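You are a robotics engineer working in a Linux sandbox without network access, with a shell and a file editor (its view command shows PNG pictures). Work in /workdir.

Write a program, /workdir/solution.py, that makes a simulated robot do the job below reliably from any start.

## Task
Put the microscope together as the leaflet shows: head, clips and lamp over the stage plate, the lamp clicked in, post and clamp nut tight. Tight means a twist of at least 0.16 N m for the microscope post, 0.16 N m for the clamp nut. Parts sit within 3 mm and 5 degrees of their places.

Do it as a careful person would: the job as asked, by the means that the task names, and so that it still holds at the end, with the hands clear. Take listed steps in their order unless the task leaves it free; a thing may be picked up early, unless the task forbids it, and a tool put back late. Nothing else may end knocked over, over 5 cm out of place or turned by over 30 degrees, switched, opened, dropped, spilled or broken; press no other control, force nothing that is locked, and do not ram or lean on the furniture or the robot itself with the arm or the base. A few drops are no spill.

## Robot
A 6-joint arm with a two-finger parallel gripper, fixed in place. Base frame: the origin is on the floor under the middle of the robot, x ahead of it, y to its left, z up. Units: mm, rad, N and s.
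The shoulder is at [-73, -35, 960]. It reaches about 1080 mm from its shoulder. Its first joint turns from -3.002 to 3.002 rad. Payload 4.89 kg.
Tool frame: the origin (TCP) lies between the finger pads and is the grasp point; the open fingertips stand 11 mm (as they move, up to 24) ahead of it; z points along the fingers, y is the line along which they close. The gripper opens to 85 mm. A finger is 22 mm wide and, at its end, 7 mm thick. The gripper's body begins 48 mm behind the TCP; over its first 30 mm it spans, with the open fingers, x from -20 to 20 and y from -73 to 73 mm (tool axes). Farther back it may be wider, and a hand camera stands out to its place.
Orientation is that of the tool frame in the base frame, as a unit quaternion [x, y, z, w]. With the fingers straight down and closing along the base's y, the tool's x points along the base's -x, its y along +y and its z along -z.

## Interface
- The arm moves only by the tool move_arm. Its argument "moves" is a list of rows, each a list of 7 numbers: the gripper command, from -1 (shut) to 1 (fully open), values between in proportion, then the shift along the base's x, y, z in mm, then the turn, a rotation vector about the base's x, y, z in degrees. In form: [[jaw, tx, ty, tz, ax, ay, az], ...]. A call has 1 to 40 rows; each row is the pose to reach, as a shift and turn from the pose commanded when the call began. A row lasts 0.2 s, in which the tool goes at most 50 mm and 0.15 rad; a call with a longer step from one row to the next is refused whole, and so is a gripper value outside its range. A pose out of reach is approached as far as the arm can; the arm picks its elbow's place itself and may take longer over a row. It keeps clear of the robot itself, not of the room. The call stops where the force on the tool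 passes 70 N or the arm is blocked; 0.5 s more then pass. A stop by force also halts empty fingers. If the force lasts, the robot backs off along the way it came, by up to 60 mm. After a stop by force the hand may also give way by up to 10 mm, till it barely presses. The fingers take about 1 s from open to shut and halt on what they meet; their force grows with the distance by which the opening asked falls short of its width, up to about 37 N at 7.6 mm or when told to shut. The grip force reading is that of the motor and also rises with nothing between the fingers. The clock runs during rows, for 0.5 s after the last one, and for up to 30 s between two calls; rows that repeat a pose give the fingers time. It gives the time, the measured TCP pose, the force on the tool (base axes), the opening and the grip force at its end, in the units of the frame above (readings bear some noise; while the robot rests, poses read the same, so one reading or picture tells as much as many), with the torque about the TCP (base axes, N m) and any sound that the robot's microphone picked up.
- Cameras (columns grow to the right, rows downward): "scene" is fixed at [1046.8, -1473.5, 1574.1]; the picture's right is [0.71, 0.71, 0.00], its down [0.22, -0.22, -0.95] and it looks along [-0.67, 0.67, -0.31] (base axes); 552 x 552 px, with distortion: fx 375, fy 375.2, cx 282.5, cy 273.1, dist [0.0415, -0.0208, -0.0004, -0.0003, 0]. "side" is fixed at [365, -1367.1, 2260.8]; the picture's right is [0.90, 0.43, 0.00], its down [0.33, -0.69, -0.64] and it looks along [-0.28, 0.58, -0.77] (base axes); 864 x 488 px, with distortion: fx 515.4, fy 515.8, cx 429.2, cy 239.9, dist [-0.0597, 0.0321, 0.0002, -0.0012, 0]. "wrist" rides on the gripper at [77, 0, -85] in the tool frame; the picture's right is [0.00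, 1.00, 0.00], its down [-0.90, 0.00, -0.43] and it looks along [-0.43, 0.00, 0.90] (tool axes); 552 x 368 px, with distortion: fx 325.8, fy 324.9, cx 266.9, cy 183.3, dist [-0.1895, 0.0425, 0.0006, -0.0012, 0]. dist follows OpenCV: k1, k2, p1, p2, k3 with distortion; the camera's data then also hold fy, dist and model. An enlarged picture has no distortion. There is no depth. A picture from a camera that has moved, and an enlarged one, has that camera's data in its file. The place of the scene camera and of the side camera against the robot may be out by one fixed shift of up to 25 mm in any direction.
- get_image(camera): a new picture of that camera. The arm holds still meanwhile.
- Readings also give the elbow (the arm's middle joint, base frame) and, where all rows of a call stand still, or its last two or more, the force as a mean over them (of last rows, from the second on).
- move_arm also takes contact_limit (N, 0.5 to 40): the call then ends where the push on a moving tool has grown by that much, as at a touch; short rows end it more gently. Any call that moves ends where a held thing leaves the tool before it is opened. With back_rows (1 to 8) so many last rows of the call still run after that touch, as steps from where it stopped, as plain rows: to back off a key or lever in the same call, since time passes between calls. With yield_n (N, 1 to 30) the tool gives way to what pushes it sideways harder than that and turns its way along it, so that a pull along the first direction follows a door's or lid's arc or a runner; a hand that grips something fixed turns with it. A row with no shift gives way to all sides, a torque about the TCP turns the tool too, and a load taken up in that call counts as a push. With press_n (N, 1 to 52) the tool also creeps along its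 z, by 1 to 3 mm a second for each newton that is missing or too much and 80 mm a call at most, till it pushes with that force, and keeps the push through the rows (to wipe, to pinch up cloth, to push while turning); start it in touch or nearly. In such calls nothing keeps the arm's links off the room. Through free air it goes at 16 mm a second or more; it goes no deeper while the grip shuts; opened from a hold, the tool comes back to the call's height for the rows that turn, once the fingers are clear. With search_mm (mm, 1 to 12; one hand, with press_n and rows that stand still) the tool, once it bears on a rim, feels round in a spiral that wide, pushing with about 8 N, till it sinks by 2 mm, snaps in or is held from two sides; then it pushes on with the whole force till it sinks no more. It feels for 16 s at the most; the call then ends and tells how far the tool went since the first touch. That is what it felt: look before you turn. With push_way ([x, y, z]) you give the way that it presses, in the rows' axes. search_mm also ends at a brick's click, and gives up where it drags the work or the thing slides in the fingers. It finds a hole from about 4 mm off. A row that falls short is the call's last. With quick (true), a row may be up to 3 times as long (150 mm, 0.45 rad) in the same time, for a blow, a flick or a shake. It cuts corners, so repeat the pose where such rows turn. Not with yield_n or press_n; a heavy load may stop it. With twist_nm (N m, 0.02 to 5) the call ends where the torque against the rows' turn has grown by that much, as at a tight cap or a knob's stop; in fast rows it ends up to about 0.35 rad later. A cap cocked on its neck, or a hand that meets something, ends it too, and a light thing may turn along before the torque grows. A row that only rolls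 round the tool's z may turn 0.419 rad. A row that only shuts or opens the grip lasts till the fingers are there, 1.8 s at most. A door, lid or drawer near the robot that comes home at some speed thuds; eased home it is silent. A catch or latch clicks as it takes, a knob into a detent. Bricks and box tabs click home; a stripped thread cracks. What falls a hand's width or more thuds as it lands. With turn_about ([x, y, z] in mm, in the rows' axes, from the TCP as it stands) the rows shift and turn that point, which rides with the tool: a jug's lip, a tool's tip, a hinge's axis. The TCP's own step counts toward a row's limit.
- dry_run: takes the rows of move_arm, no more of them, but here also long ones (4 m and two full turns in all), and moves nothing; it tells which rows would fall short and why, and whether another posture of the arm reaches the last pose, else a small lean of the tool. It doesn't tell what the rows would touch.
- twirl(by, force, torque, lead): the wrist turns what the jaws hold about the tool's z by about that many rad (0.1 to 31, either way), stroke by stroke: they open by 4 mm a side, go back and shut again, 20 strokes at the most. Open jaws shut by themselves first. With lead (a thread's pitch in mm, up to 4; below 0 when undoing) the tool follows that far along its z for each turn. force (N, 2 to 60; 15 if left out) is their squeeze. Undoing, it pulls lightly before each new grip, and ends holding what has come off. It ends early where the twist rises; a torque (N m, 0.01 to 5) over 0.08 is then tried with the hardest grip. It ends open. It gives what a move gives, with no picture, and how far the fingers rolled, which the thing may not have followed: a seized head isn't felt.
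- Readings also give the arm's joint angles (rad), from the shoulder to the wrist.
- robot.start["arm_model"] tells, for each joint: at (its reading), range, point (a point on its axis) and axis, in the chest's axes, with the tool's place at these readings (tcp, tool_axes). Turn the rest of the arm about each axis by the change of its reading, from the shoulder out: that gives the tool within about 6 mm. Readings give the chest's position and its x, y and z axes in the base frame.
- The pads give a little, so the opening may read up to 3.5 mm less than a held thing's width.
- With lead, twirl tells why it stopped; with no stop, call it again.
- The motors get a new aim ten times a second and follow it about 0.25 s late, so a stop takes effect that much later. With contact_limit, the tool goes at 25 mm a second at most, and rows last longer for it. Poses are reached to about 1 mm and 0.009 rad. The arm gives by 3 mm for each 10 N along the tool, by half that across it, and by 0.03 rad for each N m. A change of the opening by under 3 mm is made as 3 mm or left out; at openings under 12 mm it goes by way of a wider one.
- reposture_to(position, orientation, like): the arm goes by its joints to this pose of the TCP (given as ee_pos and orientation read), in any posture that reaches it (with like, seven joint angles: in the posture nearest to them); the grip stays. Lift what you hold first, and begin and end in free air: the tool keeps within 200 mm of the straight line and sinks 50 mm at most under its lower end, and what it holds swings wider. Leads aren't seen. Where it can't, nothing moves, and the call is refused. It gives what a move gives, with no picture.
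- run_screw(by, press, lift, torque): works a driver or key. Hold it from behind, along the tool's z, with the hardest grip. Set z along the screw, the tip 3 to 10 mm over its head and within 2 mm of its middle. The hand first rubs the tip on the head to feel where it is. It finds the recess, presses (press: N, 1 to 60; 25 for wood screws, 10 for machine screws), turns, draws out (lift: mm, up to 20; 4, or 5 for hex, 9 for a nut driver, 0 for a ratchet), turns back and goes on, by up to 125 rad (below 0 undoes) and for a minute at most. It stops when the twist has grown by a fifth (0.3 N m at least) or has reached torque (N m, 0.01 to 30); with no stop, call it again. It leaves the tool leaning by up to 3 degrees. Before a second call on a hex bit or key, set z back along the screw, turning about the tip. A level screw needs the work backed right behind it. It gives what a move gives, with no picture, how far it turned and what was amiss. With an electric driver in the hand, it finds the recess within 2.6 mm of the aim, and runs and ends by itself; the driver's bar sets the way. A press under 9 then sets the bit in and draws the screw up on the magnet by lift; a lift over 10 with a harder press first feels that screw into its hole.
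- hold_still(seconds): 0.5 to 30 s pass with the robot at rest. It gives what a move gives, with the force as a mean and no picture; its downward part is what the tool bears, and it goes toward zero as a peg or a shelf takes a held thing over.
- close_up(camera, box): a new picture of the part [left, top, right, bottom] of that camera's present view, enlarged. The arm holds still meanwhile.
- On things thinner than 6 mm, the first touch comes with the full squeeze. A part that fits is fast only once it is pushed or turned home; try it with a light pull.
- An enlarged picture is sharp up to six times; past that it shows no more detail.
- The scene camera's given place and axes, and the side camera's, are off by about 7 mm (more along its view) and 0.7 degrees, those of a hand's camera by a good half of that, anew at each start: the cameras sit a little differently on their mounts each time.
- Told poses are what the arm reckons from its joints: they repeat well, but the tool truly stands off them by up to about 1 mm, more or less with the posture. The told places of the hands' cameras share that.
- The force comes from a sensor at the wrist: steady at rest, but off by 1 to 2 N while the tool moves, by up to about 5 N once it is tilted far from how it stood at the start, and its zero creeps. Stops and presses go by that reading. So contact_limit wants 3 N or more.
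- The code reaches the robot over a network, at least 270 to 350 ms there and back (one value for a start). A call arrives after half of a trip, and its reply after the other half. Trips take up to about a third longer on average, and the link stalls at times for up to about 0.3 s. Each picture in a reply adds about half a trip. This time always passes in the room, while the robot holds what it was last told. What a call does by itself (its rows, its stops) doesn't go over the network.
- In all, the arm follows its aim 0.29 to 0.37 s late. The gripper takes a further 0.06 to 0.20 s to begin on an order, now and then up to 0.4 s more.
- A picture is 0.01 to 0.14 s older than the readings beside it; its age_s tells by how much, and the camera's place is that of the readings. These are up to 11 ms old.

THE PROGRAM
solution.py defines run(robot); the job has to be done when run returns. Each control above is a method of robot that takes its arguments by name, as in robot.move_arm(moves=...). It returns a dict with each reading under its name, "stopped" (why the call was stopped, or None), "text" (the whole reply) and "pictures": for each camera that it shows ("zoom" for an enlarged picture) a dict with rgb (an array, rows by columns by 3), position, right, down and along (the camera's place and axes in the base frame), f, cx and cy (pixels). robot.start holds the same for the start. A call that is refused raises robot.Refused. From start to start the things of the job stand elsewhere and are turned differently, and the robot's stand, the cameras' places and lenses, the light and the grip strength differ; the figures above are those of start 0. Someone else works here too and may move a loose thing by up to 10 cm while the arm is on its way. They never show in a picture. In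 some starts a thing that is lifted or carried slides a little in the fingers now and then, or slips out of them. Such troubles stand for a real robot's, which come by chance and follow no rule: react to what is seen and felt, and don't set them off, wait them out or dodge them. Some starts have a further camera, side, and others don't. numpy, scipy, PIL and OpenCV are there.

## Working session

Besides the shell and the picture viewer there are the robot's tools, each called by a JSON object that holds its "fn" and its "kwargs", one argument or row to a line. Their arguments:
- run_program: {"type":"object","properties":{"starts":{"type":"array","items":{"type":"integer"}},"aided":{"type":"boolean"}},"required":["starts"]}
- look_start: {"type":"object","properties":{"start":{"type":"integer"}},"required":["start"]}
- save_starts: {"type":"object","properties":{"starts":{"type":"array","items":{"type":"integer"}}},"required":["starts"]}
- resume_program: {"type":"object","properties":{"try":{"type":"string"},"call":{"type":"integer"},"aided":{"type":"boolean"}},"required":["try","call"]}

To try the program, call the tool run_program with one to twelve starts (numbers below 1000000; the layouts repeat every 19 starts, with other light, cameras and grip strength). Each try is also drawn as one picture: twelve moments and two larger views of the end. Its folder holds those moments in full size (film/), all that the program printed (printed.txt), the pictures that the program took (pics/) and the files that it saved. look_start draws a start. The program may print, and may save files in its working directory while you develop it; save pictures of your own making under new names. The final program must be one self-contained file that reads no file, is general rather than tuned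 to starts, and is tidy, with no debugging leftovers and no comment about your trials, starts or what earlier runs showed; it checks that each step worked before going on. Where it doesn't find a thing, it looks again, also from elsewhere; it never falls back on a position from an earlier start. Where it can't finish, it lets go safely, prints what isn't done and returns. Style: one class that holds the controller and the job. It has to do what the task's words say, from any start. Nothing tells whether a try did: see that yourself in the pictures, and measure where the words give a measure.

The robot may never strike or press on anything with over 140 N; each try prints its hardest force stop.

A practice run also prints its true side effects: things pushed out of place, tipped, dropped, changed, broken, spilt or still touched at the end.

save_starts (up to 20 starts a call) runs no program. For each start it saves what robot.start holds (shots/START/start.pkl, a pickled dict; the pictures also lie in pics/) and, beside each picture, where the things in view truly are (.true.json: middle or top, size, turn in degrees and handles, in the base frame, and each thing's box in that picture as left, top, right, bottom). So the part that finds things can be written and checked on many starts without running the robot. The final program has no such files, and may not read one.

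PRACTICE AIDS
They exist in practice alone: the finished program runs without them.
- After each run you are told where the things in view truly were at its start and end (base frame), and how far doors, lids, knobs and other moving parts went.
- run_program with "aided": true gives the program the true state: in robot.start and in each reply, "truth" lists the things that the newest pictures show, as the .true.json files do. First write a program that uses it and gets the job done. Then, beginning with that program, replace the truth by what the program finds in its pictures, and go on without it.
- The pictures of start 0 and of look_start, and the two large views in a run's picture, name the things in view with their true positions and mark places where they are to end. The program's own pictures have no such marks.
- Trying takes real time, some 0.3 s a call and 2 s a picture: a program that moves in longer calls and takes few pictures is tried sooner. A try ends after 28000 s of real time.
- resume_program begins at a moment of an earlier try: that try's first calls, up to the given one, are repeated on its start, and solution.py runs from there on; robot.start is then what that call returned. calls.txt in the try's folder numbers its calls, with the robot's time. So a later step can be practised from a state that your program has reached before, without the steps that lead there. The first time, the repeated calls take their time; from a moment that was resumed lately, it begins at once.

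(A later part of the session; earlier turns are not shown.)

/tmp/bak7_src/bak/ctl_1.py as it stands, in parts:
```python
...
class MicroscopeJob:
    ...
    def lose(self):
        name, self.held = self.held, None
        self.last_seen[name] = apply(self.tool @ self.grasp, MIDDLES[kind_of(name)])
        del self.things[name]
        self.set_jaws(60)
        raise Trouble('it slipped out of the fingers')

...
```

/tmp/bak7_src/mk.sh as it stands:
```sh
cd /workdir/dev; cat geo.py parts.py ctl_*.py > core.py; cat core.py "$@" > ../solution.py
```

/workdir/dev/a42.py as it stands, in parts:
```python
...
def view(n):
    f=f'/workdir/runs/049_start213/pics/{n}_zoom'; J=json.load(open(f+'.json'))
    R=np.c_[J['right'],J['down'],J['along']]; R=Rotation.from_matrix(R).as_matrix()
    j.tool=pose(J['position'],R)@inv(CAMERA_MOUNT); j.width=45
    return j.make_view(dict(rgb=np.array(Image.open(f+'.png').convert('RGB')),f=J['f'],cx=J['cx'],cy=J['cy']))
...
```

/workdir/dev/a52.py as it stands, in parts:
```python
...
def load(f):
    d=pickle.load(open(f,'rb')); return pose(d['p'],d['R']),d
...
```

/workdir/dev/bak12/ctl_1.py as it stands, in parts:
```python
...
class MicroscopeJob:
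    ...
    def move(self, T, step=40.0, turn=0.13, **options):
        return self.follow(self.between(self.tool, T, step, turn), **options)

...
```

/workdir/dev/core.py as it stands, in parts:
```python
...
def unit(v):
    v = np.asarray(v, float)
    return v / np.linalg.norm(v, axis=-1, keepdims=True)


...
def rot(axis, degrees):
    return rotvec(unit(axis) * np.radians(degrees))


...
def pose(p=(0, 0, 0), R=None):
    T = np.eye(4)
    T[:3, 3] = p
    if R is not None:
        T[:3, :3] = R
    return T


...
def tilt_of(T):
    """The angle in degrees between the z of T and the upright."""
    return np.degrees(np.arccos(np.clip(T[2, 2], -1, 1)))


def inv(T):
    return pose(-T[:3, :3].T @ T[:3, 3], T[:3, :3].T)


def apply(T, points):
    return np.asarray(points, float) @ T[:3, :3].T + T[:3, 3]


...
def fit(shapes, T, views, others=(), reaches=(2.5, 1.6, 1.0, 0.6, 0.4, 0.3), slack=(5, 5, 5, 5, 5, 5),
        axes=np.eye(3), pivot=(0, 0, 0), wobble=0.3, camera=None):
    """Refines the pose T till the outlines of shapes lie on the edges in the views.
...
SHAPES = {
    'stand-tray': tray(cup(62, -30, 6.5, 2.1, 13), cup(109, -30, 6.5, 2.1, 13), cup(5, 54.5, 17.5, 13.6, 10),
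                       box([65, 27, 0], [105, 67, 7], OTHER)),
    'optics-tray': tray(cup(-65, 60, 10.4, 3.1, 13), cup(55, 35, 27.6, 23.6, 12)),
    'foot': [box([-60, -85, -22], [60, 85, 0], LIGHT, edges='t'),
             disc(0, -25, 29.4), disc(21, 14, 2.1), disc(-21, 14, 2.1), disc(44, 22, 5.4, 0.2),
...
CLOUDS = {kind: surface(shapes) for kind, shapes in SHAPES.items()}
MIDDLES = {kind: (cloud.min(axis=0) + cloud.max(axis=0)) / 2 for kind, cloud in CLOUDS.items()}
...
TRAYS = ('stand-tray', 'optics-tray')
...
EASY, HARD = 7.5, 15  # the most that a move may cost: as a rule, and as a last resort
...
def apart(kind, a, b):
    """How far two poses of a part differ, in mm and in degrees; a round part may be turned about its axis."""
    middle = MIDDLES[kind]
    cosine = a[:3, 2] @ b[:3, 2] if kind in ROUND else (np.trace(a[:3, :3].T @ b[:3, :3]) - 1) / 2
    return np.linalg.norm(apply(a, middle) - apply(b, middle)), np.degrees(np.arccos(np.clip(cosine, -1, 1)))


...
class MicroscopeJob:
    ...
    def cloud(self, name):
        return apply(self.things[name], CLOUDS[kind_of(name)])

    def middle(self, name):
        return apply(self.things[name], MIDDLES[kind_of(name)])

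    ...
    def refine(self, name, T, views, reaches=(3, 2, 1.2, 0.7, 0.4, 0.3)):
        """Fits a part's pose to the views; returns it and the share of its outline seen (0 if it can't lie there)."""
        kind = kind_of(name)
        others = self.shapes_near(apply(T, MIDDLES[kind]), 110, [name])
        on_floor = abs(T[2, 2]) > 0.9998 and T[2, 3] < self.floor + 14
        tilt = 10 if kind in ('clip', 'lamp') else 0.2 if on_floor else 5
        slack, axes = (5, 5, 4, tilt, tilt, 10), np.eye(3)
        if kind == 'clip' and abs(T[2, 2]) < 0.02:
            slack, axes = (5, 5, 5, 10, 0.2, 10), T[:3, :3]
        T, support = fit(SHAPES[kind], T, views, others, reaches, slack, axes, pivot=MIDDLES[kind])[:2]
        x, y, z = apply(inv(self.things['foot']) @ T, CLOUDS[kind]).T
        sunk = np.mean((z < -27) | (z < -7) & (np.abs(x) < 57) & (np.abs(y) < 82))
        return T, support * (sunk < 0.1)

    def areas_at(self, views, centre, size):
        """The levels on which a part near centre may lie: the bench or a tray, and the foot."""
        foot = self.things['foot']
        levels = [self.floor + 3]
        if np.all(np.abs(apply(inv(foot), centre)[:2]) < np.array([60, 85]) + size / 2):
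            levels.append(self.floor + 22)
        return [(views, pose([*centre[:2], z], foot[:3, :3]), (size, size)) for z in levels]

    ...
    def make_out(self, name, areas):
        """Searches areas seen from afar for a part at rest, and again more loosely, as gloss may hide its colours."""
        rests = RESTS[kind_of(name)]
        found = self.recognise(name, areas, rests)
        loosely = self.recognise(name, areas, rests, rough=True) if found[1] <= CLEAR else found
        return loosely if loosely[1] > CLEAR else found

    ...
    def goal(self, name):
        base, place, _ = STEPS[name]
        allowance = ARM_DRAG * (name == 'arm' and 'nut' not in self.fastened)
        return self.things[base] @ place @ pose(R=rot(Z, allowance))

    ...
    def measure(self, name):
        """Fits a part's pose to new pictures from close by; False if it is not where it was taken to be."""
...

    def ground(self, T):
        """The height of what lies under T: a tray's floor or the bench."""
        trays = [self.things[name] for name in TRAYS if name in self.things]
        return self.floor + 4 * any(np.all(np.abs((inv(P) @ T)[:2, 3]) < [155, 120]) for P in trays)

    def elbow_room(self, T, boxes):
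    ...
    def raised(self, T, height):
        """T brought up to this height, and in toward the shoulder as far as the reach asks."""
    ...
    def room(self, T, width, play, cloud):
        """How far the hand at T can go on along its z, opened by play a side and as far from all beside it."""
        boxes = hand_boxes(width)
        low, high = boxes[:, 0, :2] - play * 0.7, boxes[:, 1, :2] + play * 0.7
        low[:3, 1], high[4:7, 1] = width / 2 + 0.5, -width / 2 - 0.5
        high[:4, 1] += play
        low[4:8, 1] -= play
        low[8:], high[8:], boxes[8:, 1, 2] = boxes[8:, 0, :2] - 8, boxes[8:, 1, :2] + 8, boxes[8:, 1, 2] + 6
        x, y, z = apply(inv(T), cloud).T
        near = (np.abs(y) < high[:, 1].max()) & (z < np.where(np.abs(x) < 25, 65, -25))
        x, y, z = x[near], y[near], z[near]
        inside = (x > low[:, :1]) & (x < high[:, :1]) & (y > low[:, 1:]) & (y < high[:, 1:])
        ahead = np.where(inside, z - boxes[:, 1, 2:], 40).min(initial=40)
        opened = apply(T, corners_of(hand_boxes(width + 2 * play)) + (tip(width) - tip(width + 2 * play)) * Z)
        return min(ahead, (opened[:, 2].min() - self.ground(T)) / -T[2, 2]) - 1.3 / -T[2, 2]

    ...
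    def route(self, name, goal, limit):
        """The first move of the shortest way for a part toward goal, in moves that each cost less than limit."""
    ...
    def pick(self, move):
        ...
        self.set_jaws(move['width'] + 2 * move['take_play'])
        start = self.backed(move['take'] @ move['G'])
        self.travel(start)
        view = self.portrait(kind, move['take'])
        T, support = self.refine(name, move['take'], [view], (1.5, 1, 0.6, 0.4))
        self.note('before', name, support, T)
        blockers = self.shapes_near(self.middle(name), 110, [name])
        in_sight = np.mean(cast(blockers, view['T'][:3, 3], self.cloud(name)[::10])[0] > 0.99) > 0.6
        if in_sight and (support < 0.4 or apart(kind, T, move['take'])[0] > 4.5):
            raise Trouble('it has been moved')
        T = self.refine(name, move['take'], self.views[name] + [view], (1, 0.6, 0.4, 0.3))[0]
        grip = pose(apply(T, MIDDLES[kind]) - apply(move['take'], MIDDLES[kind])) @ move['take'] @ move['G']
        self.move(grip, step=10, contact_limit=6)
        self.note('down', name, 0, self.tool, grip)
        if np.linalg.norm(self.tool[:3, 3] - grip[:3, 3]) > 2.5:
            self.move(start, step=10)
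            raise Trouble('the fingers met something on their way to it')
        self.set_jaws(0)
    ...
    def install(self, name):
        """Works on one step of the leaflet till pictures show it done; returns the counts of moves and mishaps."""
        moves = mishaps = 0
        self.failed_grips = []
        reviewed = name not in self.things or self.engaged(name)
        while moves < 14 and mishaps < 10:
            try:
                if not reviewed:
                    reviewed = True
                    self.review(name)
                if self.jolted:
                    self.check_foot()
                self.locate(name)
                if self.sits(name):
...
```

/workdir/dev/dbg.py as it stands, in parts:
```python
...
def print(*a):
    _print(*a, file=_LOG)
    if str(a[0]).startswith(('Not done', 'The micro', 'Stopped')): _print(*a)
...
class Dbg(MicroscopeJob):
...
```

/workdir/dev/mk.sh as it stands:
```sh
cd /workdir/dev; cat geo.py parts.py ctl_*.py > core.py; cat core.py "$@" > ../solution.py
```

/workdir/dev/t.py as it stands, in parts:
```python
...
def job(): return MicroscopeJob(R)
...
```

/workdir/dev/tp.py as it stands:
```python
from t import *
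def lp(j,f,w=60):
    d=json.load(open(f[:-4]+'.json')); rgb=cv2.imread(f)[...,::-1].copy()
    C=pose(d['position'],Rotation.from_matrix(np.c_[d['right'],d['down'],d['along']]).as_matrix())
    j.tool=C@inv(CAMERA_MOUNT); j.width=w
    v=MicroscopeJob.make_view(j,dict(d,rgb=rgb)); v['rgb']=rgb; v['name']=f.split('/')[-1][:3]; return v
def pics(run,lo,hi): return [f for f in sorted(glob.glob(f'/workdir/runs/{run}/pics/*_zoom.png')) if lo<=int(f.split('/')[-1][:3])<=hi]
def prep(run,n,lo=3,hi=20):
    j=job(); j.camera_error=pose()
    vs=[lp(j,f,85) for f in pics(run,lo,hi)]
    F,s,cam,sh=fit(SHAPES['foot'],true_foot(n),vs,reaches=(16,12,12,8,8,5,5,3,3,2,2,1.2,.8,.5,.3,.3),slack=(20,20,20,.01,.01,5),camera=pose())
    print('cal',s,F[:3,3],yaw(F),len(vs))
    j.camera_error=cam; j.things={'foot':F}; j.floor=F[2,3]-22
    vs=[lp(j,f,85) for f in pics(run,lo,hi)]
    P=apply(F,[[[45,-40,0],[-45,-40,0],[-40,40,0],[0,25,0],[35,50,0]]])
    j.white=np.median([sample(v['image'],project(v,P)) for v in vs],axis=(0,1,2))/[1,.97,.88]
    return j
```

View /workdir/pics/m1.png

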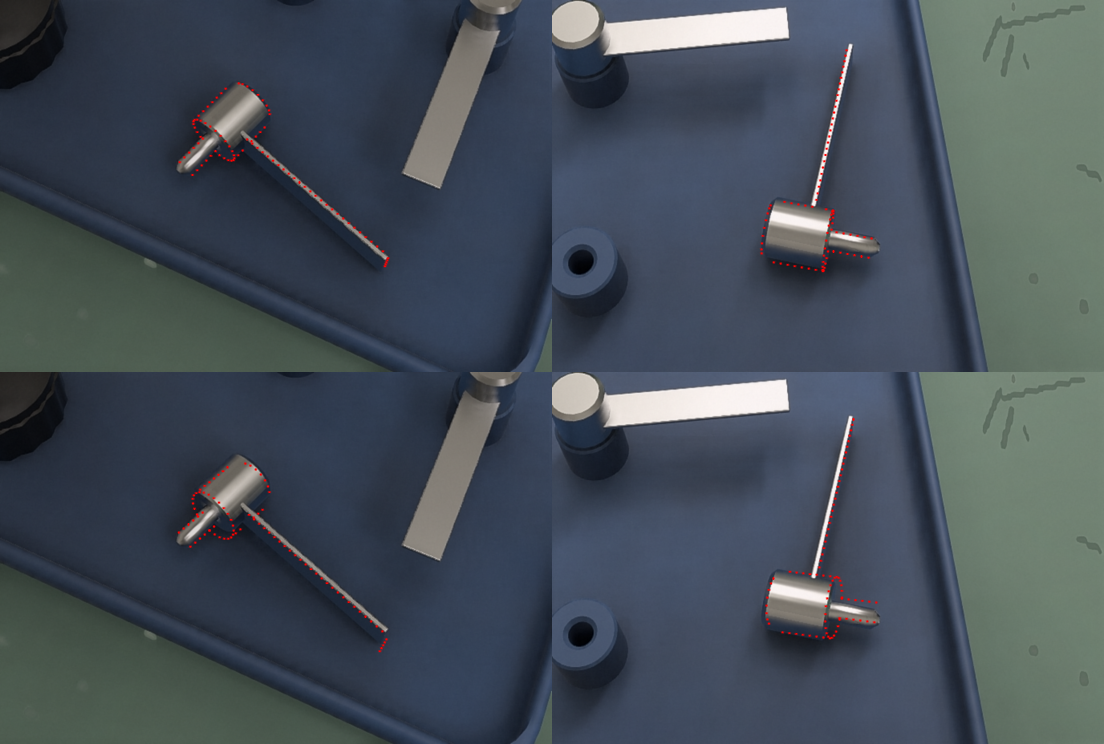

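View /workdir/pics/m2.png

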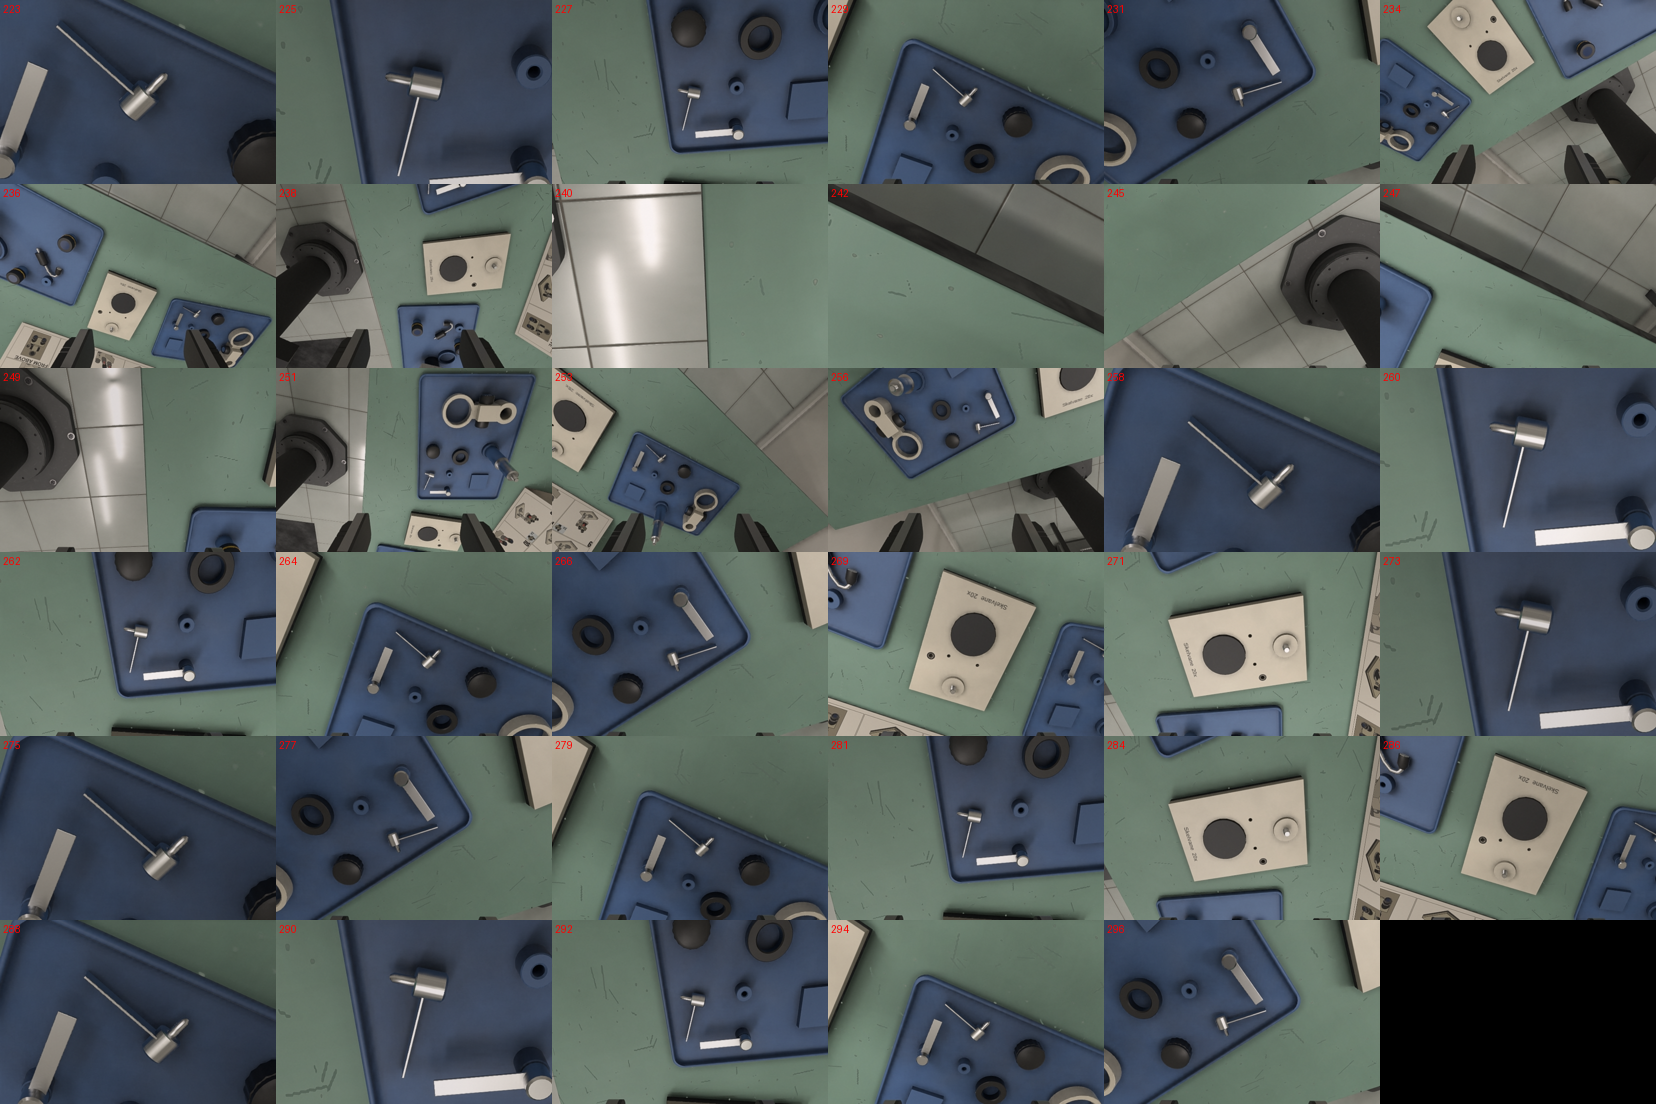

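```bash
cd /workdir/dev; cat > a59.py <<'E'
from tp import *
run='067_start270'
j=job(); j.__dict__.update(pickle.load(open('w270b.pkl','rb')))
name='clip 1'
T0=j.things[name]
fs=pics(run,205,300)
allv={int(f.split('/')[-1][:3]):lp(j,f,60) for f in fs}
def show(m): return m and (m['name'],m['aim'],round(m['cost'],1),m['lean'],m['width'],m['take_play'],m['put_play'])
q=[]
j.look=lambda *a,**k: list(q.pop(0))
del j.things[name]
T,s=j.make_out(name,j.areas_at([allv[k] for k in (251,253,256)],np.array([200,740,749.]),280)); print(s,T)
j.things[name]=T
for ks in ((258,260,262,264,266),(273,275,277,279,281),(288,290,292,294,296)):
    vs=[allv[k] for k in ks]; q[:]=[vs[:2],vs[2:]]
    ok=j.measure(name); T=j.things[name]
    print(ks,ok,T[:3,3],T[2,:3],'tilt',tilt_of(T),'low',j.cloud(name)[:,2].min()-j.floor, j.refine(name,T,vs)[1], 'ref',j.refine(name,T0,vs)[1],j.refine(name,T0,vs)[0][:3,3])
    for lim in (EASY,HARD):
        print(lim,show(j.route(name,j.goal(name),lim)))
E
time python3 a59.py
```

```text
0.4236946856551178 [[ -0.05  -0.64  -0.77 184.18]
 [  0.06   0.76  -0.64 715.44]
 [  1.    -0.08   0.   746.71]
 [  0.     0.     0.     1.  ]]
(258, 260, 262, 264, 266) True [177.69 710.23 748.67] [-1.   -0.03  0.03] tilt 88.05696681189669 low 2.7706789130468223 0.5418954491615295 ref 0.5265806913375854 [177.7  710.92 749.12]
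7.5 None
15 ('clip 1', 'floor', np.float64(5.6), np.float64(97.5), 0.8, 3.5, 6)
(273, 275, 277, 279, 281) False [177.69 710.23 748.67] [-1.   -0.03  0.03] tilt 88.05696681189669 low 2.7706789130468223 0.5600365400314331 ref 0.5310279726982117 [177.78 710.92 749.14]
7.5 None
15 ('clip 1', 'floor', np.float64(5.6), np.float64(97.5), 0.8, 3.5, 6)
(288, 290, 292, 294, 296) True [177.4  710.42 749.41] [-0.99 -0.11 -0.04] tilt 92.1703947382475 low 3.1091137738191037 0.5826351642608643 ref 0.5349124073982239 [177.68 710.96 749.44]
7.5 None
15 ('clip 1', 'floor', np.float64(9.8), np.float64(-127.5), 12, 3.5, 6)
real	0m50.881s
user	0m49.768s
sys	0m1.235s
```

```bash
cd /workdir/dev; cat > r16.py <<'E'


def run(robot):
    j = Dbg(robot)
    d = pickle.load(open('/workdir/dev/w270.pkl', 'rb'))
    for k in ('things', 'camera_error', 'floor', 'white', 'done', 'fitted'): setattr(j, k, d[k])
    j.lens = pickle.load(open('/workdir/shots/270/start.pkl', 'rb'))['pictures']['wrist']
    j.jaw = j.width / 42.5 - 1
    j.lose('clip 1', np.array([205, 735, 770.]))
    try:
        print(j.install('clip 1'))
    except Trouble as t:
        print('Stopped', t)
    j.move(j.raised(j.tool, j.floor + 350))
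E
grep -n "arm_model" ctl_1.py; sed -n 1,40p r14.py; cat lg.sh; cat pr.sh
```

```text
34:        model = robot.start['arm_model']


def run(robot):
    import base64
    robot.start['pictures']['wrist'] = dict({'f': 325.8, 'cx': 266.9, 'cy': 183.3, 'dist': [-0.1895, 0.0425, 0.0006, -0.0012, 0]}, rgb=np.zeros((368, 552, 3)))
    j = Dbg(robot)
    j.__dict__.update(pickle.loads(base64.b64decode("gASVtQoAAAAAAAB9lCiMBnRoaW5nc5R9lCiMBGZvb3SUjBZudW1weS5fY29yZS5tdWx0aWFycmF5lIwMX3JlY29uc3RydWN0lJOUjAVudW1weZSMB25kYXJyYXmUk5RLAIWUQwFilIeUUpQoSwFLBEsEhpRoB4wFZHR5cGWUk5SMAmY4lImIh5RSlChLA4wBPJROTk5K/////0r/////SwB0lGKJQ4Aoa/Gjm6PmPxIddsKgneY/RmlcZ50qED/nKR+IAxl0QDL4D8Kgnea/qwZFpZuj5j+6T30wA1EDvz6wwBi8eYJA60Z2RGBDEr/fVNpv0F7yvjNdnf7//+8/0y2JclnTh0AAAAAAAAAAAAAAAAAAAAAAAAAAAAAAAAAAAAAAAADwP5R0lGKMCnN0YW5kLXRyYXmUaAZoCUsAhZRoC4eUUpQoSwFLBEsEhpRoE4lDgDn2nIwgO+c/xjoP5N8B5j/3UAnmBYHZPmT70/AIPmFAzQAN5N8B5r/JaaCMIDvnP5erXm5oBtS+nG7NwwdXh0BVROoVuCTgvirPkEe6BKi+iOT7////7z/V3W92WEOHQAAAAAAAAAAAAAAAAAAAAAAAAAAAAAAAAAAAAAAAAPA/lHSUYowLb3B0aWNzLXRyYXmUaAZoCUsAhZRoC4eUUpQoSwFLBEsEhpRoE4lDgGkjZzMTUug/Nz9qEf3L5D/Fmq0ZWhDmvujadvJvFn5AEPFuEf3L5L+jIG0zE1LoP41RL+IzGo4+T/IB1prteUDb8ybKGxPhPmH25TC29ts+22P4////7z+7sKGbWUOHQAAAAAAAAAAAAAAAAAAAAAAAAAAAAAAAAAAAAAAAAPA/lHSUYowEaGVhZJRoBmgJSwCFlGgLh5RSlChLAUsESwSGlGgTiUOAccabfeXE2j8FRZSn+BDtv41utrVGNGA/Unim3VZAf0D9h8SA+xDtP474H+LrxNo/egL7ZZELOz8SCHNo/ZB1QL+gPwRmslO/7SNDSPmbWj+Ilfq3+//vPybyTcXePYdAAAAAAAAAAAAAAAAAAAAAAAAAAAAAAAAAAAAAAAAA8D+UdJRijAVwbGF0ZZRoBmgJSwCFlGgLh5RSlChLAUsESwSGlGgTiUOAKGvxo5uj5j8SHXbCoJ3mP0ZpXGedKhA/1clLTFD+ckAy+A/CoJ3mv6sGRaWbo+Y/uk99MANRA7/+S5PPPeyBQOtGdkRgQxK/31Tab9Be8r4zXZ3+///vP5iRK1hat4dAAAAAAAAAAAAAAAAAAAAAAAAAAAAAAAAAAAAAAAAA8D+UdJRijARwb3N0lGgGaAlLAIWUaAuHlFKUKEsBSwRLBIaUaBOJQ4Aoa/Gjm6PmPxIddsKgneY/RmlcZ50qED+oYdDA36h2QDL4D8Kgnea/qwZFpZuj5j+6T30wA1EDv10MWRwAwoNA60Z2RGBDEr/fVNpv0F7yvjNdnf7//+8/hC7KXVfzh0AAAAAAAAAAAAAAAAAAAAAAAAAAAAAAAAAAAAAAAADwP5R0lGKMCmV5ZXBpZWNlIDGUaAZoCUsAhZRoC4eUUpQoSwFLBEsEhpRoE4lDgIoKGgMD0c2/wesWE6Ue779qRKzlk9sxvwuqZFAy4XlA7vXICaUe7z+jsp0HAtHNv2Kczsxxazq/H2GZgKKFeECLUNnweog1P0SALhJNhTe/spxxwP//7z9iWWk91UKHQAAAAAAAAAAAAAAAAAAAAAAAAAAAAAAAAAAAAAAAAPA/lHSUYowKZXllcGllY2UgMpRoBmgJSwCFlGgLh5RSlChLAUsESwSGlGgTiUOAjcV9E9SjwL+DbAGne7rvvz5JxLXy/s6+pfe+twLYd0ACH+Rze7rvP/haLPXTo8C/k3SDHK7APL+T3orFML56QONNqqUoejw/kF/A78/SD7/nnVPM///vP78492NBR4dAAAAAAAAAAAAAAAAAAAAAAAAAAAAAAAAAAAAAAAAA8D+UdJRijARyaW5nl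GgGaAlLAIWUaAuHlFKUKEsBSwRLBIaUaBOJQ4Aoa/Gjm6PmPxIddsKgneY/RmlcZ50qED+1imxv8ah2QDL4D8Kgnea/qwZFpZuj5j+6T30wA1EDvxotMtT6wYNA60Z2RGBDEr/fVNpv0F7yvjNdnf7//+8/ZPCxXVcjikAAAAAAAAAAAAAAAAAAAAAAAAAAAAAAAAAAAAAAAADwP5R0lGKMA251dJRoBmgJSwCFlGgLh5RSlChLAUsESwSGlGgTiUOA0BZMTvux4D+CYs1/s0zrv0XxIjLlAxu/SKTwgrMMV0AomSJys0zrP/iyhlP7seA/fZIDp9x1K79nrsalxpeFQFQt3kpeeS4/pF4guiZt9j5X4l3x///vP4MVaBsJRodAAAAAAAAAAAAAAAAAAAAAAAAAAAAAAAAAAAAAAAAA8D+UdJRijARsYW1wlGgGaAlLAIWUaAuHlFKUKEsBSwRLBIaUaBOJQ4C3N/NxVT2hP+qof9ha++8/RmlcZ50qED9c/JDQ2AN3QHofHdla+++/XmTPhVU9oT+6T30wA1EDvzn8dgh6/YFA0+J+YOlkBL+ZRGBNCKoPvzNdnf7//+8/fCFNYVLTh0AAAAAAAAAAAAAAAAAAAAAAAAAAAAAAAAAAAAAAAADwP5R0lGKMBmNsaXAgMZRoBmgJSwCFlGgLh5RSlChLAUsESwSGlGgTiUOAKGvxo5uj5j8SHXbCoJ3mP0ZpXGedKhA/zf02C53Jc0Ay+A/CoJ3mv6sGRaWbo+Y/uk99MANRA7+s9X1FtD+DQOtGdkRgQxK/31Tab9Be8r4zXZ3+///vP/9F//Bb04dAAAAAAAAAAAAAAAAAAAAAAAAAAAAAAAAAAAAAAAAA8D+UdJRijAZjbGlwIDKUaAZoCUsAhZRoC4eUUpQoSwFLBEsEhpRoE4lDgChr8aObo+Y/Eh12wqCd5j9GaVxnnSoQP5jLqc8IpXVAMvgPwqCd5r+rBkWlm6PmP7pPfTADUQO//k2ILT1SgkDrRnZEYEMSv99U2m/QXvK+M12d/v//7z+Jr+PyVdOHQAAAAAAAAAAAAAAAAAAAAAAAAAAAAAAAAAAAAAAAAPA/lHSUYnWMBmZpdHRlZJSPlChoLWheaDRoSWhXaGWQjARkb25llF2UKGgtaF5oZWhXaDRoSWWMCGZhc3RlbmVklI+UKGhXaDSQjAlsYXN0X3NlZW6UfZSMA2FybZRoBmgJSwCFlGgLh5RSlChLAUsDhZRoE4lDGBYOanf0qHZA1QZm7PnBg0B7yK1dV7OMQJR0lGJzjAxjYW1lcmFfZXJyb3KUaAZoCUsAhZRoC4eUUpQoSwFLBEsEhpRoE4lDgHCHndXU/+8/LR1RV+LjYT8Dc/Xu+7V4PwGgJawOXRPAmB4jlRnkYb/Chp3/+v/vP0LAPxHV8+U+0/NRYgcV9r9I90rv8bV4v4hHk/Wtyvi+0gXY1dn/7z/71KmEFd4HwAAAAAAAAAAAAAAAAAAAAAAAAAAAAAAAAAAAAAAAAPA/lHSUYowFd2hpdGWUaAZoCUsAhZRoC4eUUpQoSwFLA4WUaBOJQxgAAADA419kQMbVDzpxb2RAXXTRFQisZECUdJRijAVmbG9vcpRoBIwGc2NhbGFylJOUaBNDCNMtiXJZI4dAlIaUUpR1Lg==")))
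    j.jaw = j.width / 42.5 - 1
    j.robot.n = 294
    j.jolted = True
    j.run()
# lg.sh rundir [from-pattern] : condensed log
f=/workdir/runs/$1/log.txt
grep -v "\] \(before\|base\|down\|shut\|grasp\|plan\) \|went since\|fingers rolled" $f | cut -c1-${2:-130}
cd /workdir; d=${1:-$(ls -d runs/* | tail -1)}; echo $d; grep -v "^again\|inhand lifted\|lifted" $d/printed.txt | sed 's/mean force: \[[^]]*\] \?//; s/the force on the tool changed.*//' | cut -c1-200
```

{"fn": "save_starts", "kwargs": {
  "starts": [270]
}}

```text
shots/270: start.pkl, pics/000_scene.true.json, pics/000_wrist.true.json, pics/000_side.true.json
```

```bash
cd /workdir/dev; cat > mk16.py <<'E'
import pickle, base64
d=pickle.load(open('w270.pkl','rb'))
st={k:d[k] for k in ('things','camera_error','floor','white','done','fitted')}
L=pickle.load(open('/workdir/shots/270/start.pkl','rb'))['pictures']['wrist']
lens={k:L[k] for k in ('f','cx','cy','dist')}
open('r16.py','w').write(f'''

def run(robot):
    import base64
    robot.start['pictures']['wrist'] = dict({lens!r}, rgb=np.zeros({L['rgb'].shape}))
    j = Dbg(robot)
    j.__dict__.update(pickle.loads(base64.b64decode("{base64.b64encode(pickle.dumps(st)).decode()}")))
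    j.jaw = j.width / 42.5 - 1
    j.robot.n = 163
    j.jolted = True
    j.lose('clip 1', np.array([205, 735, 770.]))
    try:
        print(j.install('clip 1'))
    except Trouble as t:
        print('Stopped', t)
    j.move(j.raised(j.tool, j.floor + 350))
''')
print(lens)
E
python3 mk16.py; sh mk.sh dbg.py r16.py; grep -n "self.note" ctl_*.py | cut -c1-150
```

```text
{'f': 325.8, 'cx': 266.9, 'cy': 183.3, 'dist': array([-0.1895,  0.0425,  0.0006, -0.0012,  0.    ])}
ctl_2.py:97:            self.note('survey', name, score, T)
ctl_3.py:202:        self.note('measure', name, best[1], best[0])
ctl_3.py:232:        self.note('caught', name, support, T)
ctl_3.py:258:            self.note('search', name, score, T)
ctl_3.py:274:                    self.note('review', other, support, T)
ctl_3.py:284:            self.note('inspect', name, support, T)
ctl_3.py:305:        self.note('base', base, support, T)
ctl_3.py:320:            self.note('foot', 'foot', support, T)
ctl_5.py:30:        self.note('grasp', self.held, support, now, before)
ctl_5.py:44:        self.note('before', name, support, T)
ctl_5.py:52:        self.note('down', name, 0, self.tool, grip)
ctl_5.py:64:        self.note('shut', name, self.seen_grasp[1], self.seen_grasp[0], self.grasp)
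ctl_5.py:104:            self.note('touch', self.held, self.left(place, axis), self.tool @ self.grasp, place)
ctl_5.py:109:                    self.note('felt', self.held, self.left(place, axis), self.tool @ self.grasp, place)
ctl_5.py:127:        self.note('turned', self.held, 0, self.tool @ self.grasp, self.goal(name))
ctl_5.py:138:            self.note('brush', name, 0, self.tool, pose(-8 * Z) @ above)
ctl_5.py:140:            self.note('brushed', name, 0, self.tool, motion @ pose(-8 * Z) @ above)
ctl_5.py:149:                self.note('pressed', 'lamp', self.left(self.goal('lamp'), Z), self.tool @ self.grasp, self.goal('lamp'))
ctl_5.py:158:            self.note('twist', self.held, self.reply['wrist_torque'][2] - zero, None)
ctl_5.py:169:        self.note('twirl', 'thread', 0, None)
ctl_5.py:185:        self.note('twirl', 'eased', snug, None)
ctl_5.py:224:        self.note('flipped', self.held, 0, self.tool, stops[-1])
ctl_5.py:256:        self.note('plan', move)
ctl_5.py:341:            self.note('step', name)
```

{"fn": "resume_program", "kwargs": {
  "try": "067_start270",
  "call": 163
}}

```text
start 270: the program crashed; ended at 425 s after 0 calls; force stops 0; side effects: none; picture: runs/069_start270/film.png
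truly, at the start (base frame, mm): round stage plate middle [264.0, 801.0, 754.0], turned -34.0 degrees; stage clip middle [192.0, 737.0, 758.0], turned -34.0 degrees; stage clip middle [230.0, 711.0, 758.0], turned -34.0 degrees; stop ring middle [178.0, 793.0, 750.0], turned 131.0 degrees; focus arm middle [105.0, 861.0, 764.0], turned -34.0 degrees; microscope head middle [518.0, 338.0, 797.0], turned 20.0 degrees; eyepiece middle [380.0, 435.0, 766.0], turned -50.0 degrees; eyepiece middle [519.0, 454.0, 766.0], turned -49.0 degrees; spot lamp middle [449.0, 460.0, 752.0], turned -12.0 degrees; microscope post middle [203.0, 855.0, 811.0], turned -34.0 degrees; clamp nut middle [132.0, 750.0, 753.0], turned -34.0 degrees; microscope foot middle [357.0, 626.0, 759.0], turned -45.0 degrees
truly, at the end (base frame, mm): round stage plate middle [339.0, 608.0, 762.0], turned -68.0 degrees; stage clip middle [190.0, 697.0, 749.0], turned 128.0 degrees; stage clip middle [230.0, 711.0, 758.0], turned -34.0 degrees; stop ring middle [178.0, 793.0, 750.0], turned 131.0 degrees; focus arm middle [105.0, 861.0, 764.0], turned -34.0 degrees; microscope head middle [518.0, 338.0, 797.0], turned 20.0 degrees; eyepiece middle [380.0, 435.0, 766.0], turned -50.0 degrees; eyepiece middle [519.0, 454.0, 766.0], turned -49.0 degrees; spot lamp middle [449.0, 460.0, 752.0], turned -12.0 degrees; microscope post middle [203.0, 855.0, 811.0], turned -34.0 degrees; clamp nut middle [132.0, 750.0, 753.0], turned -34.0 degrees; microscope foot middle [357.0, 626.0, 759.0], turned -45.0 degrees; blue parts tray middle [168.0, 812.0, 748.0], turned -34.0 degrees; microscope leaflet middle [559.0, 796.0, 873.0], turned -49.0 degrees; blue parts tray middle [477.0, 406.0, 748.0], turned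 -50.0 degrees
Traceback (most recent call last):
  File "solution.py", line 1919, in run
    robot.start['pictures']['wrist'] = dict({'f': 325.8, 'cx': 266.9, 'cy': 183.3, 'dist': array([-0.1895,  0.0425,  0.0006, -0.0012,  0.    ])}, rgb=np.zeros((368, 552, 3)))
                                                                                           ^^^^^
NameError: name 'array' is not defined. Did you mean: 'tray'? Or did you forget to import 'array'?
```

```bash
cd /workdir/dev; sed -i "s/lens={k:L\[k\] for k in ('f','cx','cy','dist')}/lens={k:(L[k].tolist() if k=='dist' else L[k]) for k in ('f','cx','cy','dist')}/" mk16.py; python3 mk16.py; sh mk.sh dbg.py r16.py
```

```text
{'f': 325.8, 'cx': 266.9, 'cy': 183.3, 'dist': [-0.1895, 0.0425, 0.0006, -0.0012, 0.0]}
```

{"fn": "resume_program", "kwargs": {
  "try": "067_start270",
  "call": 163
}}

```text
start 270: the program ran to its end; ended at 955 s after 171 calls; force stops 0; side effects: none; picture: runs/070_start270/film.png
truly, at the start (base frame, mm): round stage plate middle [264.0, 801.0, 754.0], turned -34.0 degrees; stage clip middle [192.0, 737.0, 758.0], turned -34.0 degrees; stage clip middle [230.0, 711.0, 758.0], turned -34.0 degrees; stop ring middle [178.0, 793.0, 750.0], turned 131.0 degrees; focus arm middle [105.0, 861.0, 764.0], turned -34.0 degrees; microscope head middle [518.0, 338.0, 797.0], turned 20.0 degrees; eyepiece middle [380.0, 435.0, 766.0], turned -50.0 degrees; eyepiece middle [519.0, 454.0, 766.0], turned -49.0 degrees; spot lamp middle [449.0, 460.0, 752.0], turned -12.0 degrees; microscope post middle [203.0, 855.0, 811.0], turned -34.0 degrees; clamp nut middle [132.0, 750.0, 753.0], turned -34.0 degrees; microscope foot middle [357.0, 626.0, 759.0],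 turned -45.0 degrees
truly, at the end (base frame, mm): round stage plate middle [339.0, 608.0, 762.0], turned -68.0 degrees; stage clip middle [338.0, 637.0, 763.0], turned -45.0 degrees; stage clip middle [230.0, 710.0, 758.0], turned -34.0 degrees; stop ring middle [178.0, 793.0, 750.0], turned 131.0 degrees; focus arm middle [105.0, 861.0, 764.0], turned -34.0 degrees; microscope head middle [518.0, 338.0, 797.0], turned 20.0 degrees; eyepiece middle [380.0, 435.0, 766.0], turned -50.0 degrees; eyepiece middle [519.0, 454.0, 766.0], turned -49.0 degrees; spot lamp middle [449.0, 460.0, 752.0], turned -12.0 degrees; microscope post middle [203.0, 855.0, 811.0], turned -34.0 degrees; clamp nut middle [132.0, 750.0, 753.0], turned -34.0 degrees; microscope foot middle [357.0, 626.0, 759.0], turned -45.0 degrees; microscope leaflet middle [559.0, 796.0, 873.0], turned -49.0 degrees; blue parts tray middle [168.0, 812.0, 748.0], turned -34.0 degrees; blue parts tray middle [477.0, 406.0, 748.0], turned -50.0 degrees
```

```bash
cd /workdir; cp dev/bak12/solution.py solution.py; cut -c1-170 runs/070_start270/log.txt
```

```text
[167] foot foot 0.98 [-1.2  0.2 -0. ] [-0.  0.  0.] at [356.5 625.8 758.6] tilt 0
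[173] search clip 1 0.48  at [194.7 700.9 746.3] tilt 90
[183] measure clip 1 0.55 [0.8 0.  7.9] [   0.7 -179.9    0.3] at [190.5 697.5 747.1] tilt 90
[183] plan clip 1 floor cost 5.6 lean (0 0) w 1 held 14.0 play 3.5 6
[186] before clip 1 0.77 [ 6.  -2.9 -0.3] [-0.3  0.  -7.1] at [192.  695.2 743.5] tilt 90
clip 1: it has been moved
[190] foot foot 0.98 [ 0.7 -0.   0. ] [-0.  0.  0.] at [357.1 625.3 758.6] tilt 0
[200] measure clip 1 0.57 [-1.3 -0.  -0.2] [-0.3  0.   1.7] at [190.4 697.4 747.8] tilt 90
[200] plan clip 1 floor cost 9.8 lean (37 28) w 12 held 2.0 play 3.5 6
[203] before clip 1 0.81 [2.7 0.4 6.6] [ 1.3 -0.  -0.6] at [194.9 701.7 745.3] tilt 90
clip 1: it has been moved
[207] foot foot 0.98 [ 0.5  0.1 -0. ] [-0.  0. -0.] at [356.9 625.5 758.6] tilt 0
[217] measure clip 1 0.58 [-0.7 -0.3 -0.9] [ 1.3  8.6 -2.7] at [189.6 696.4 749.3] tilt 99
[217] plan clip 1 floor cost 7.3 lean (36 21) w 12 held 3.5 play 3.5 6
[220] before clip 1 0.65 [-1.   0.1 -0.1] [-2.   1.7  7.6] at [189.6 696.8 747.6] tilt 100
[221] down clip 1 0.00 [-0.1  0.  -0.8] [0.1 0.  0. ] F=[-0.3 -0.1 -3.2]
clip 1: the fingers did not close on it as they should
[228] foot foot 0.98 [ 0.1  0.2 -0. ] [-0.  0. -0.] at [356.8 625.9 758.6] tilt 0
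[238] measure clip 1 0.63 [-1.2 -1.1  7.4] [-8.8 -7.7  3. ] at [198.2 702.2 748.2] tilt 91
[238] plan clip 1 floor cost 7.4 lean (44 21) w 12 held 3.5 play 6 6
[241] before clip 1 0.86 [2.3 0.2 7.6] [-0.3  0.   0. ] at [203.2 708.  745.9] tilt 91
clip 1: it has been moved
[245] foot foot 0.98 [ 0.1 -0.3  0. ] [-0.  0.  0.] at [356.4 625.5 758.6] tilt 0
[255] measure clip 1 0.63 [ 0.2 -0.2  0. ] [ 0.2 -0.  -0.4] at [198.3 702.1 748.2] tilt 91
[255] plan clip 1 floor cost 8.9 lean (44 21) w 12 held 3.0 play 6 6
[258] before clip 1 0.72 [-0.7 -0.1 -0.2] [-0.1  0.   0.2] at [198.2 701.9 748.8] tilt 91
[259] down clip 1 0.00 [-0.5  0.   0.2] [0. 0. 0.] F=[-0.4  0.7 -3.9]
[261] shut clip 1 0.77 [-0.7  0.1  2.9] [ 0.  -2.9 -0.1] w=3.8
[264] grasp clip 1 0.91 [ 0.8 -0.2 -1.2] [-0.2  1.2  3.6] w=3.8
[265] touch clip 1 0.21 [ 0.2 -0.5 -0.3] [ 0.3 -0.1 -0.1] F=[ 0.7 -0.3  1. ]
[278] measure clip 1 0.82 [-2.  -2.4  3.1] [-9.3 23.1 13.2] at [429.3 388.5 751.6] tilt 168
[278] plan clip 1 flip cost 4.6 lean (26 58) w 12 held 8.0 play 6 6
[281] before clip 1 0.87 [ 0.  -1.4  0.3] [-0.1 -0.6 -0. ] at [430.1 389.4 751. ] tilt 168
[282] down clip 1 0.00 [-0.4 -0.2  0.3] [-0.1 -0.  -0.3] F=[ 0.   0.2 -2.8]
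[284] shut clip 1 0.80 [ 1.8 -0.  -1.2] [-0.2  3.9  1.4] w=12.2
[287] grasp clip 1 0.74 [-0.3  0.  -1.4] [-0.1 -1.6  0.8] w=12.2
[288] flipped clip 1 0.00 [-0.3  0.3 -0.8] [0.1 0.2 0.2] F=[0.4 0.5 1.8]
[295] measure clip 1 0.89 [ 0.3  3.2 -1.4] [ 1.   0.2 -0.4] at [194.9 721.1 748.8] tilt 17
[295] plan clip 1 goal cost 4.4 lean (17 0) w 12 held 6.0 play 3.5 6
[298] before clip 1 0.96 [0.1 0.5 0.6] [ 1.4 -0.3 -0. ] at [195.2 720.9 749.1] tilt 18
[299] down clip 1 0.00 [-0.1  0.1  0.2] [-0.  -0.1 -0. ] F=[-0.3  0.1 -0.3]
[301] shut clip 1 0.76 [ 0.7 -0.  -2.3] [-0.3  3.2 -0.4] w=12.2
[304] grasp clip 1 0.86 [-1.5 -0.   2.6] [ 0.3 -4.7  0.1] w=12.2
[305] base foot 0.97 [ 0.2 -0.3 -0. ] [ 0.   0.  -0.1] at [356.5 625.5 758.6] tilt 0
[306] touch clip 1 8.50 [0.6 0.8 8.5] [-0.2  0.2  0.4] F=[-0.3 -0.1  0.5]
[307] felt clip 1 7.89 [0.4 1.8 7.9] [0.1 0.3 0.4] F=[0.7 0.4 7.8]
   [308] w=12.2 F=[-0.7 -0.1  1. ] the tool went since the first touch: [2.0, 0.8, -7.5] | stopped in row 8: it sank and bears again, or is held from two sides; the comma
[308] felt clip 1 0.70 [0.8 4.  0.7] [ 0.2  1.2 -0. ] F=[-0.7 -0.1  1. ]
[315] foot foot 0.98 [ 0.1 -0.1 -0. ] [-0.  0.  0.] at [356.5 625.6 758.6] tilt 0
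[319] measure clip 1 0.89 GOAL [ 0.1 -0.1 -0.8] [-1.1 -0.3 11.7]
[319] plan clip 1 goal cost 2.7 lean (9 8) w 12 held 7.0 play 6 6
[322] before clip 1 0.98 [-0.1 -0.4  0.8] [0.7 0.1 0. ] at [340.9 634.2 763.3] tilt 0
[323] down clip 1 0.00 [-0.4 -0.1 -0.3] [-0.2  0.   0.1] F=[-0.4  0.   0.5]
[325] shut clip 1 0.83 [ 0.2  0.1 -0.8] [ 0.3 -0.4  0.2] w=12.2
[326] turned clip 1 0.00 [ 0.1 -0.1 -0.7] [-1.  -0.3 -0.2] F=[-0.6 -0.1  0.6]
[333] measure clip 1 0.85 GOAL [-0.1 -0.2 -0.6] [-1.  -0.4 -0.2]
(4, 4)
```

```bash
cd /workdir/dev; cat > a60.py <<'E'
from tp import *
j=job(); j.__dict__.update(pickle.load(open('w270b.pkl','rb')))
name='clip 1'
T0=j.things[name]
def show(m): return m and (m['aim'],round(float(m['cost']),1),float(m['lean']),m['width'],m['take_play'],m['put_play'])
for mirror in (0,1):
  for dz in (0,-1,-2,-3,-4):
    T=pose(dz*Z)@T0@(pose(7*Z,rot(Y,180)) if mirror else pose())
    j.things[name]=T
    print(mirror,dz,'low %.1f'%(j.cloud(name)[:,2].min()-j.floor),show(j.route(name,j.goal(name),HARD)),flush=True)
E
time python3 a60.py
```

```text
0 0 low 3.7 ('floor', 8.9, -135.0, 12, 2, 6)
0 -1 low 2.7 ('floor', 9.8, -127.5, 12, 3.5, 6)
0 -2 low 1.7 ('floor', 8.6, 97.5, 0.8, 3.5, 6)
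0 -3 low 0.7 None
0 -4 low -0.3 None
1 0 low 3.8 ('floor', 8.2, -97.5, 12, 3.5, 3.5)
1 -1 low 2.8 ('floor', 8.8, -97.5, 12, 3.5, 3.5)
1 -2 low 1.8 ('floor', 5.3, 82.5, 12, 3.5, 3.5)
1 -3 low 0.8 ('floor', 5.5, 90.0, 12, 3.5, 3.5)
1 -4 low -0.2 None
real	0m44.611s
user	0m41.899s
sys	0m2.665s
```

```bash
cd /workdir/dev; cat > e13.py <<'E'
import re
def sub(f,a,b):
    s=open(f).read(); assert s.count(a)==1,(f,a,s.count(a)); open(f,'w').write(s.replace(a,b))
import glob
def find(a):
    fs=[f for f in ['geo.py','parts.py']+sorted(glob.glob('ctl_*.py')) if a in open(f).read()]; assert len(fs)==1,(a,fs); return fs[0]
def ed(a,b): sub(find(a),a,b)
ed('''    def ground(self, T):
        """The height of what lies under T: a tray's floor or the bench."""
        trays = [self.things[name] for name in TRAYS if name in self.things]
        return self.floor + 4 * any(np.all(np.abs((inv(P) @ T)[:2, 3]) < [155, 120]) for P in trays)
''','''    def ground(self, point, margin=0):
        """The height of what lies under a point: a tray's floor, if one is within margin, or the bench."""
        trays = [self.things[name] for name in TRAYS if name in self.things]
        return self.floor + 4 * any(np.all(np.abs(apply(inv(P), point)[:2]) - margin < [137, 102]) for P in trays)
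''')
ed('''(opened[:, 2].min() - self.ground(T)) / -T[2, 2])''','''(opened[:, 2].min() - self.ground(T[:3, 3], 18)) / -T[2, 2])''')
ed('''        x, y, z = apply(inv(self.things['foot']) @ T, CLOUDS[kind]).T
        sunk = np.mean((z < -27) | (z < -7) & (np.abs(x) < 57) & (np.abs(y) < 82))
        return T, support * (sunk < 0.1)
''','''        cloud = apply(T, CLOUDS[kind])
        x, y, z = apply(inv(self.things['foot']), cloud).T
        if np.mean((z < -27) | (z < -7) & (np.abs(x) < 57) & (np.abs(y) < 82)) >= 0.1:
            return T, 0.0
        lowest = cloud[z.argmin()]
        sunk = self.ground(lowest) - lowest[2]
        if sunk > 1.3 and support > 0.4:  # chrome mirrors the floor, and so may seem farther off than it is
            T = fit(SHAPES[kind], pose(sunk * Z) @ T, views, others, (2, 1.2, 0.7, 0.4), (5, 5, 0.01, 0.2, 0.2, 5),
                    pivot=MIDDLES[kind])[0]
        return T, support
''')
ed('''        if in_sight and (support < 0.4 or apart(kind, T, move['take'])[0] > 4.5):
''','''        shift = apply(T, MIDDLES[kind]) - self.middle(name)
        if in_sight and (support < 0.4 or np.linalg.norm(np.cross(shift, view['T'][:3, 2])) > 4):
''')
ed("while moves < 14 and mishaps < 10:","while moves < 16 and mishaps < 14:")
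E
python3 e13.py; cat geo.py parts.py ctl_*.py > core.py; grep -n "ground(" core.py; time python3 a59.py
```

```text
886:        sunk = self.ground(lowest) - lowest[2]
1166:    def ground(self, point, margin=0):
1330:        return min(ahead, (opened[:, 2].min() - self.ground(T[:3, 3], 18)) / -T[2, 2]) - 1.3 / -T[2, 2]
0.4236946856551178 [[ -0.05  -0.66  -0.75 185.3 ]
 [  0.06   0.75  -0.66 714.34]
 [  1.    -0.08   0.   749.86]
 [  0.     0.     0.     1.  ]]
(258, 260, 262, 264, 266) True [177.35 710.02 751.17] [-0.97  0.03 -0.24] tilt 103.66383542593256 low 2.7215570789066987 0.5570670366287231 ref 0.5265806913375854 [177.7  710.92 749.12]
7.5 None
15 ('clip 1', 'floor', np.float64(5.3), np.float64(-142.5), 12, 3.5, 6)
(273, 275, 277, 279, 281) True [177.86 710.59 749.54] [-1.    0.03  0.08] tilt 85.32433564329966 low 3.655113616445533 0.6176947355270386 ref 0.5310279726982117 [177.78 710.92 749.14]
7.5 None
15 ('clip 1', 'floor', np.float64(10.0), np.float64(-127.5), 12, 3.5, 6)
(288, 290, 292, 294, 296) True [177.3  710.86 749.78] [-1.    0.05 -0.02] tilt 91.26173859969606 low 3.5557261415408448 0.6182515621185303 ref 0.5349124073982239 [177.68 710.96 749.44]
7.5 None
15 ('clip 1', 'floor', np.float64(6.9), np.float64(-135.0), 12, 3.5, 6)
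real	0m28.632s
user	0m27.469s
sys	0m1.099s
```

```bash
cd /workdir/dev; cat > e14.py <<'E'
exec(open('e13.py').read().split("ed('''    def ground")[0])
ed('''        shift = apply(T, MIDDLES[kind]) - self.middle(name)
        if in_sight and (support < 0.4 or np.linalg.norm(np.cross(shift, view['T'][:3, 2])) > 4):
''','''        shift, sight = apply(T, MIDDLES[kind]) - self.middle(name), unit(self.middle(name) - view['T'][:3, 3])
        if in_sight and (support < 0.4 or np.linalg.norm(np.cross(shift, sight)) > 4):
''')
E
python3 e14.py; sed -e 's/j.robot.n = 163/j.robot.n = 69/' -e 's/\[205, 735, 770.\]/[270, 725, 790.]/' r16.py > r17.py; sh mk.sh dbg.py r17.py
```

```text
(no output)
```

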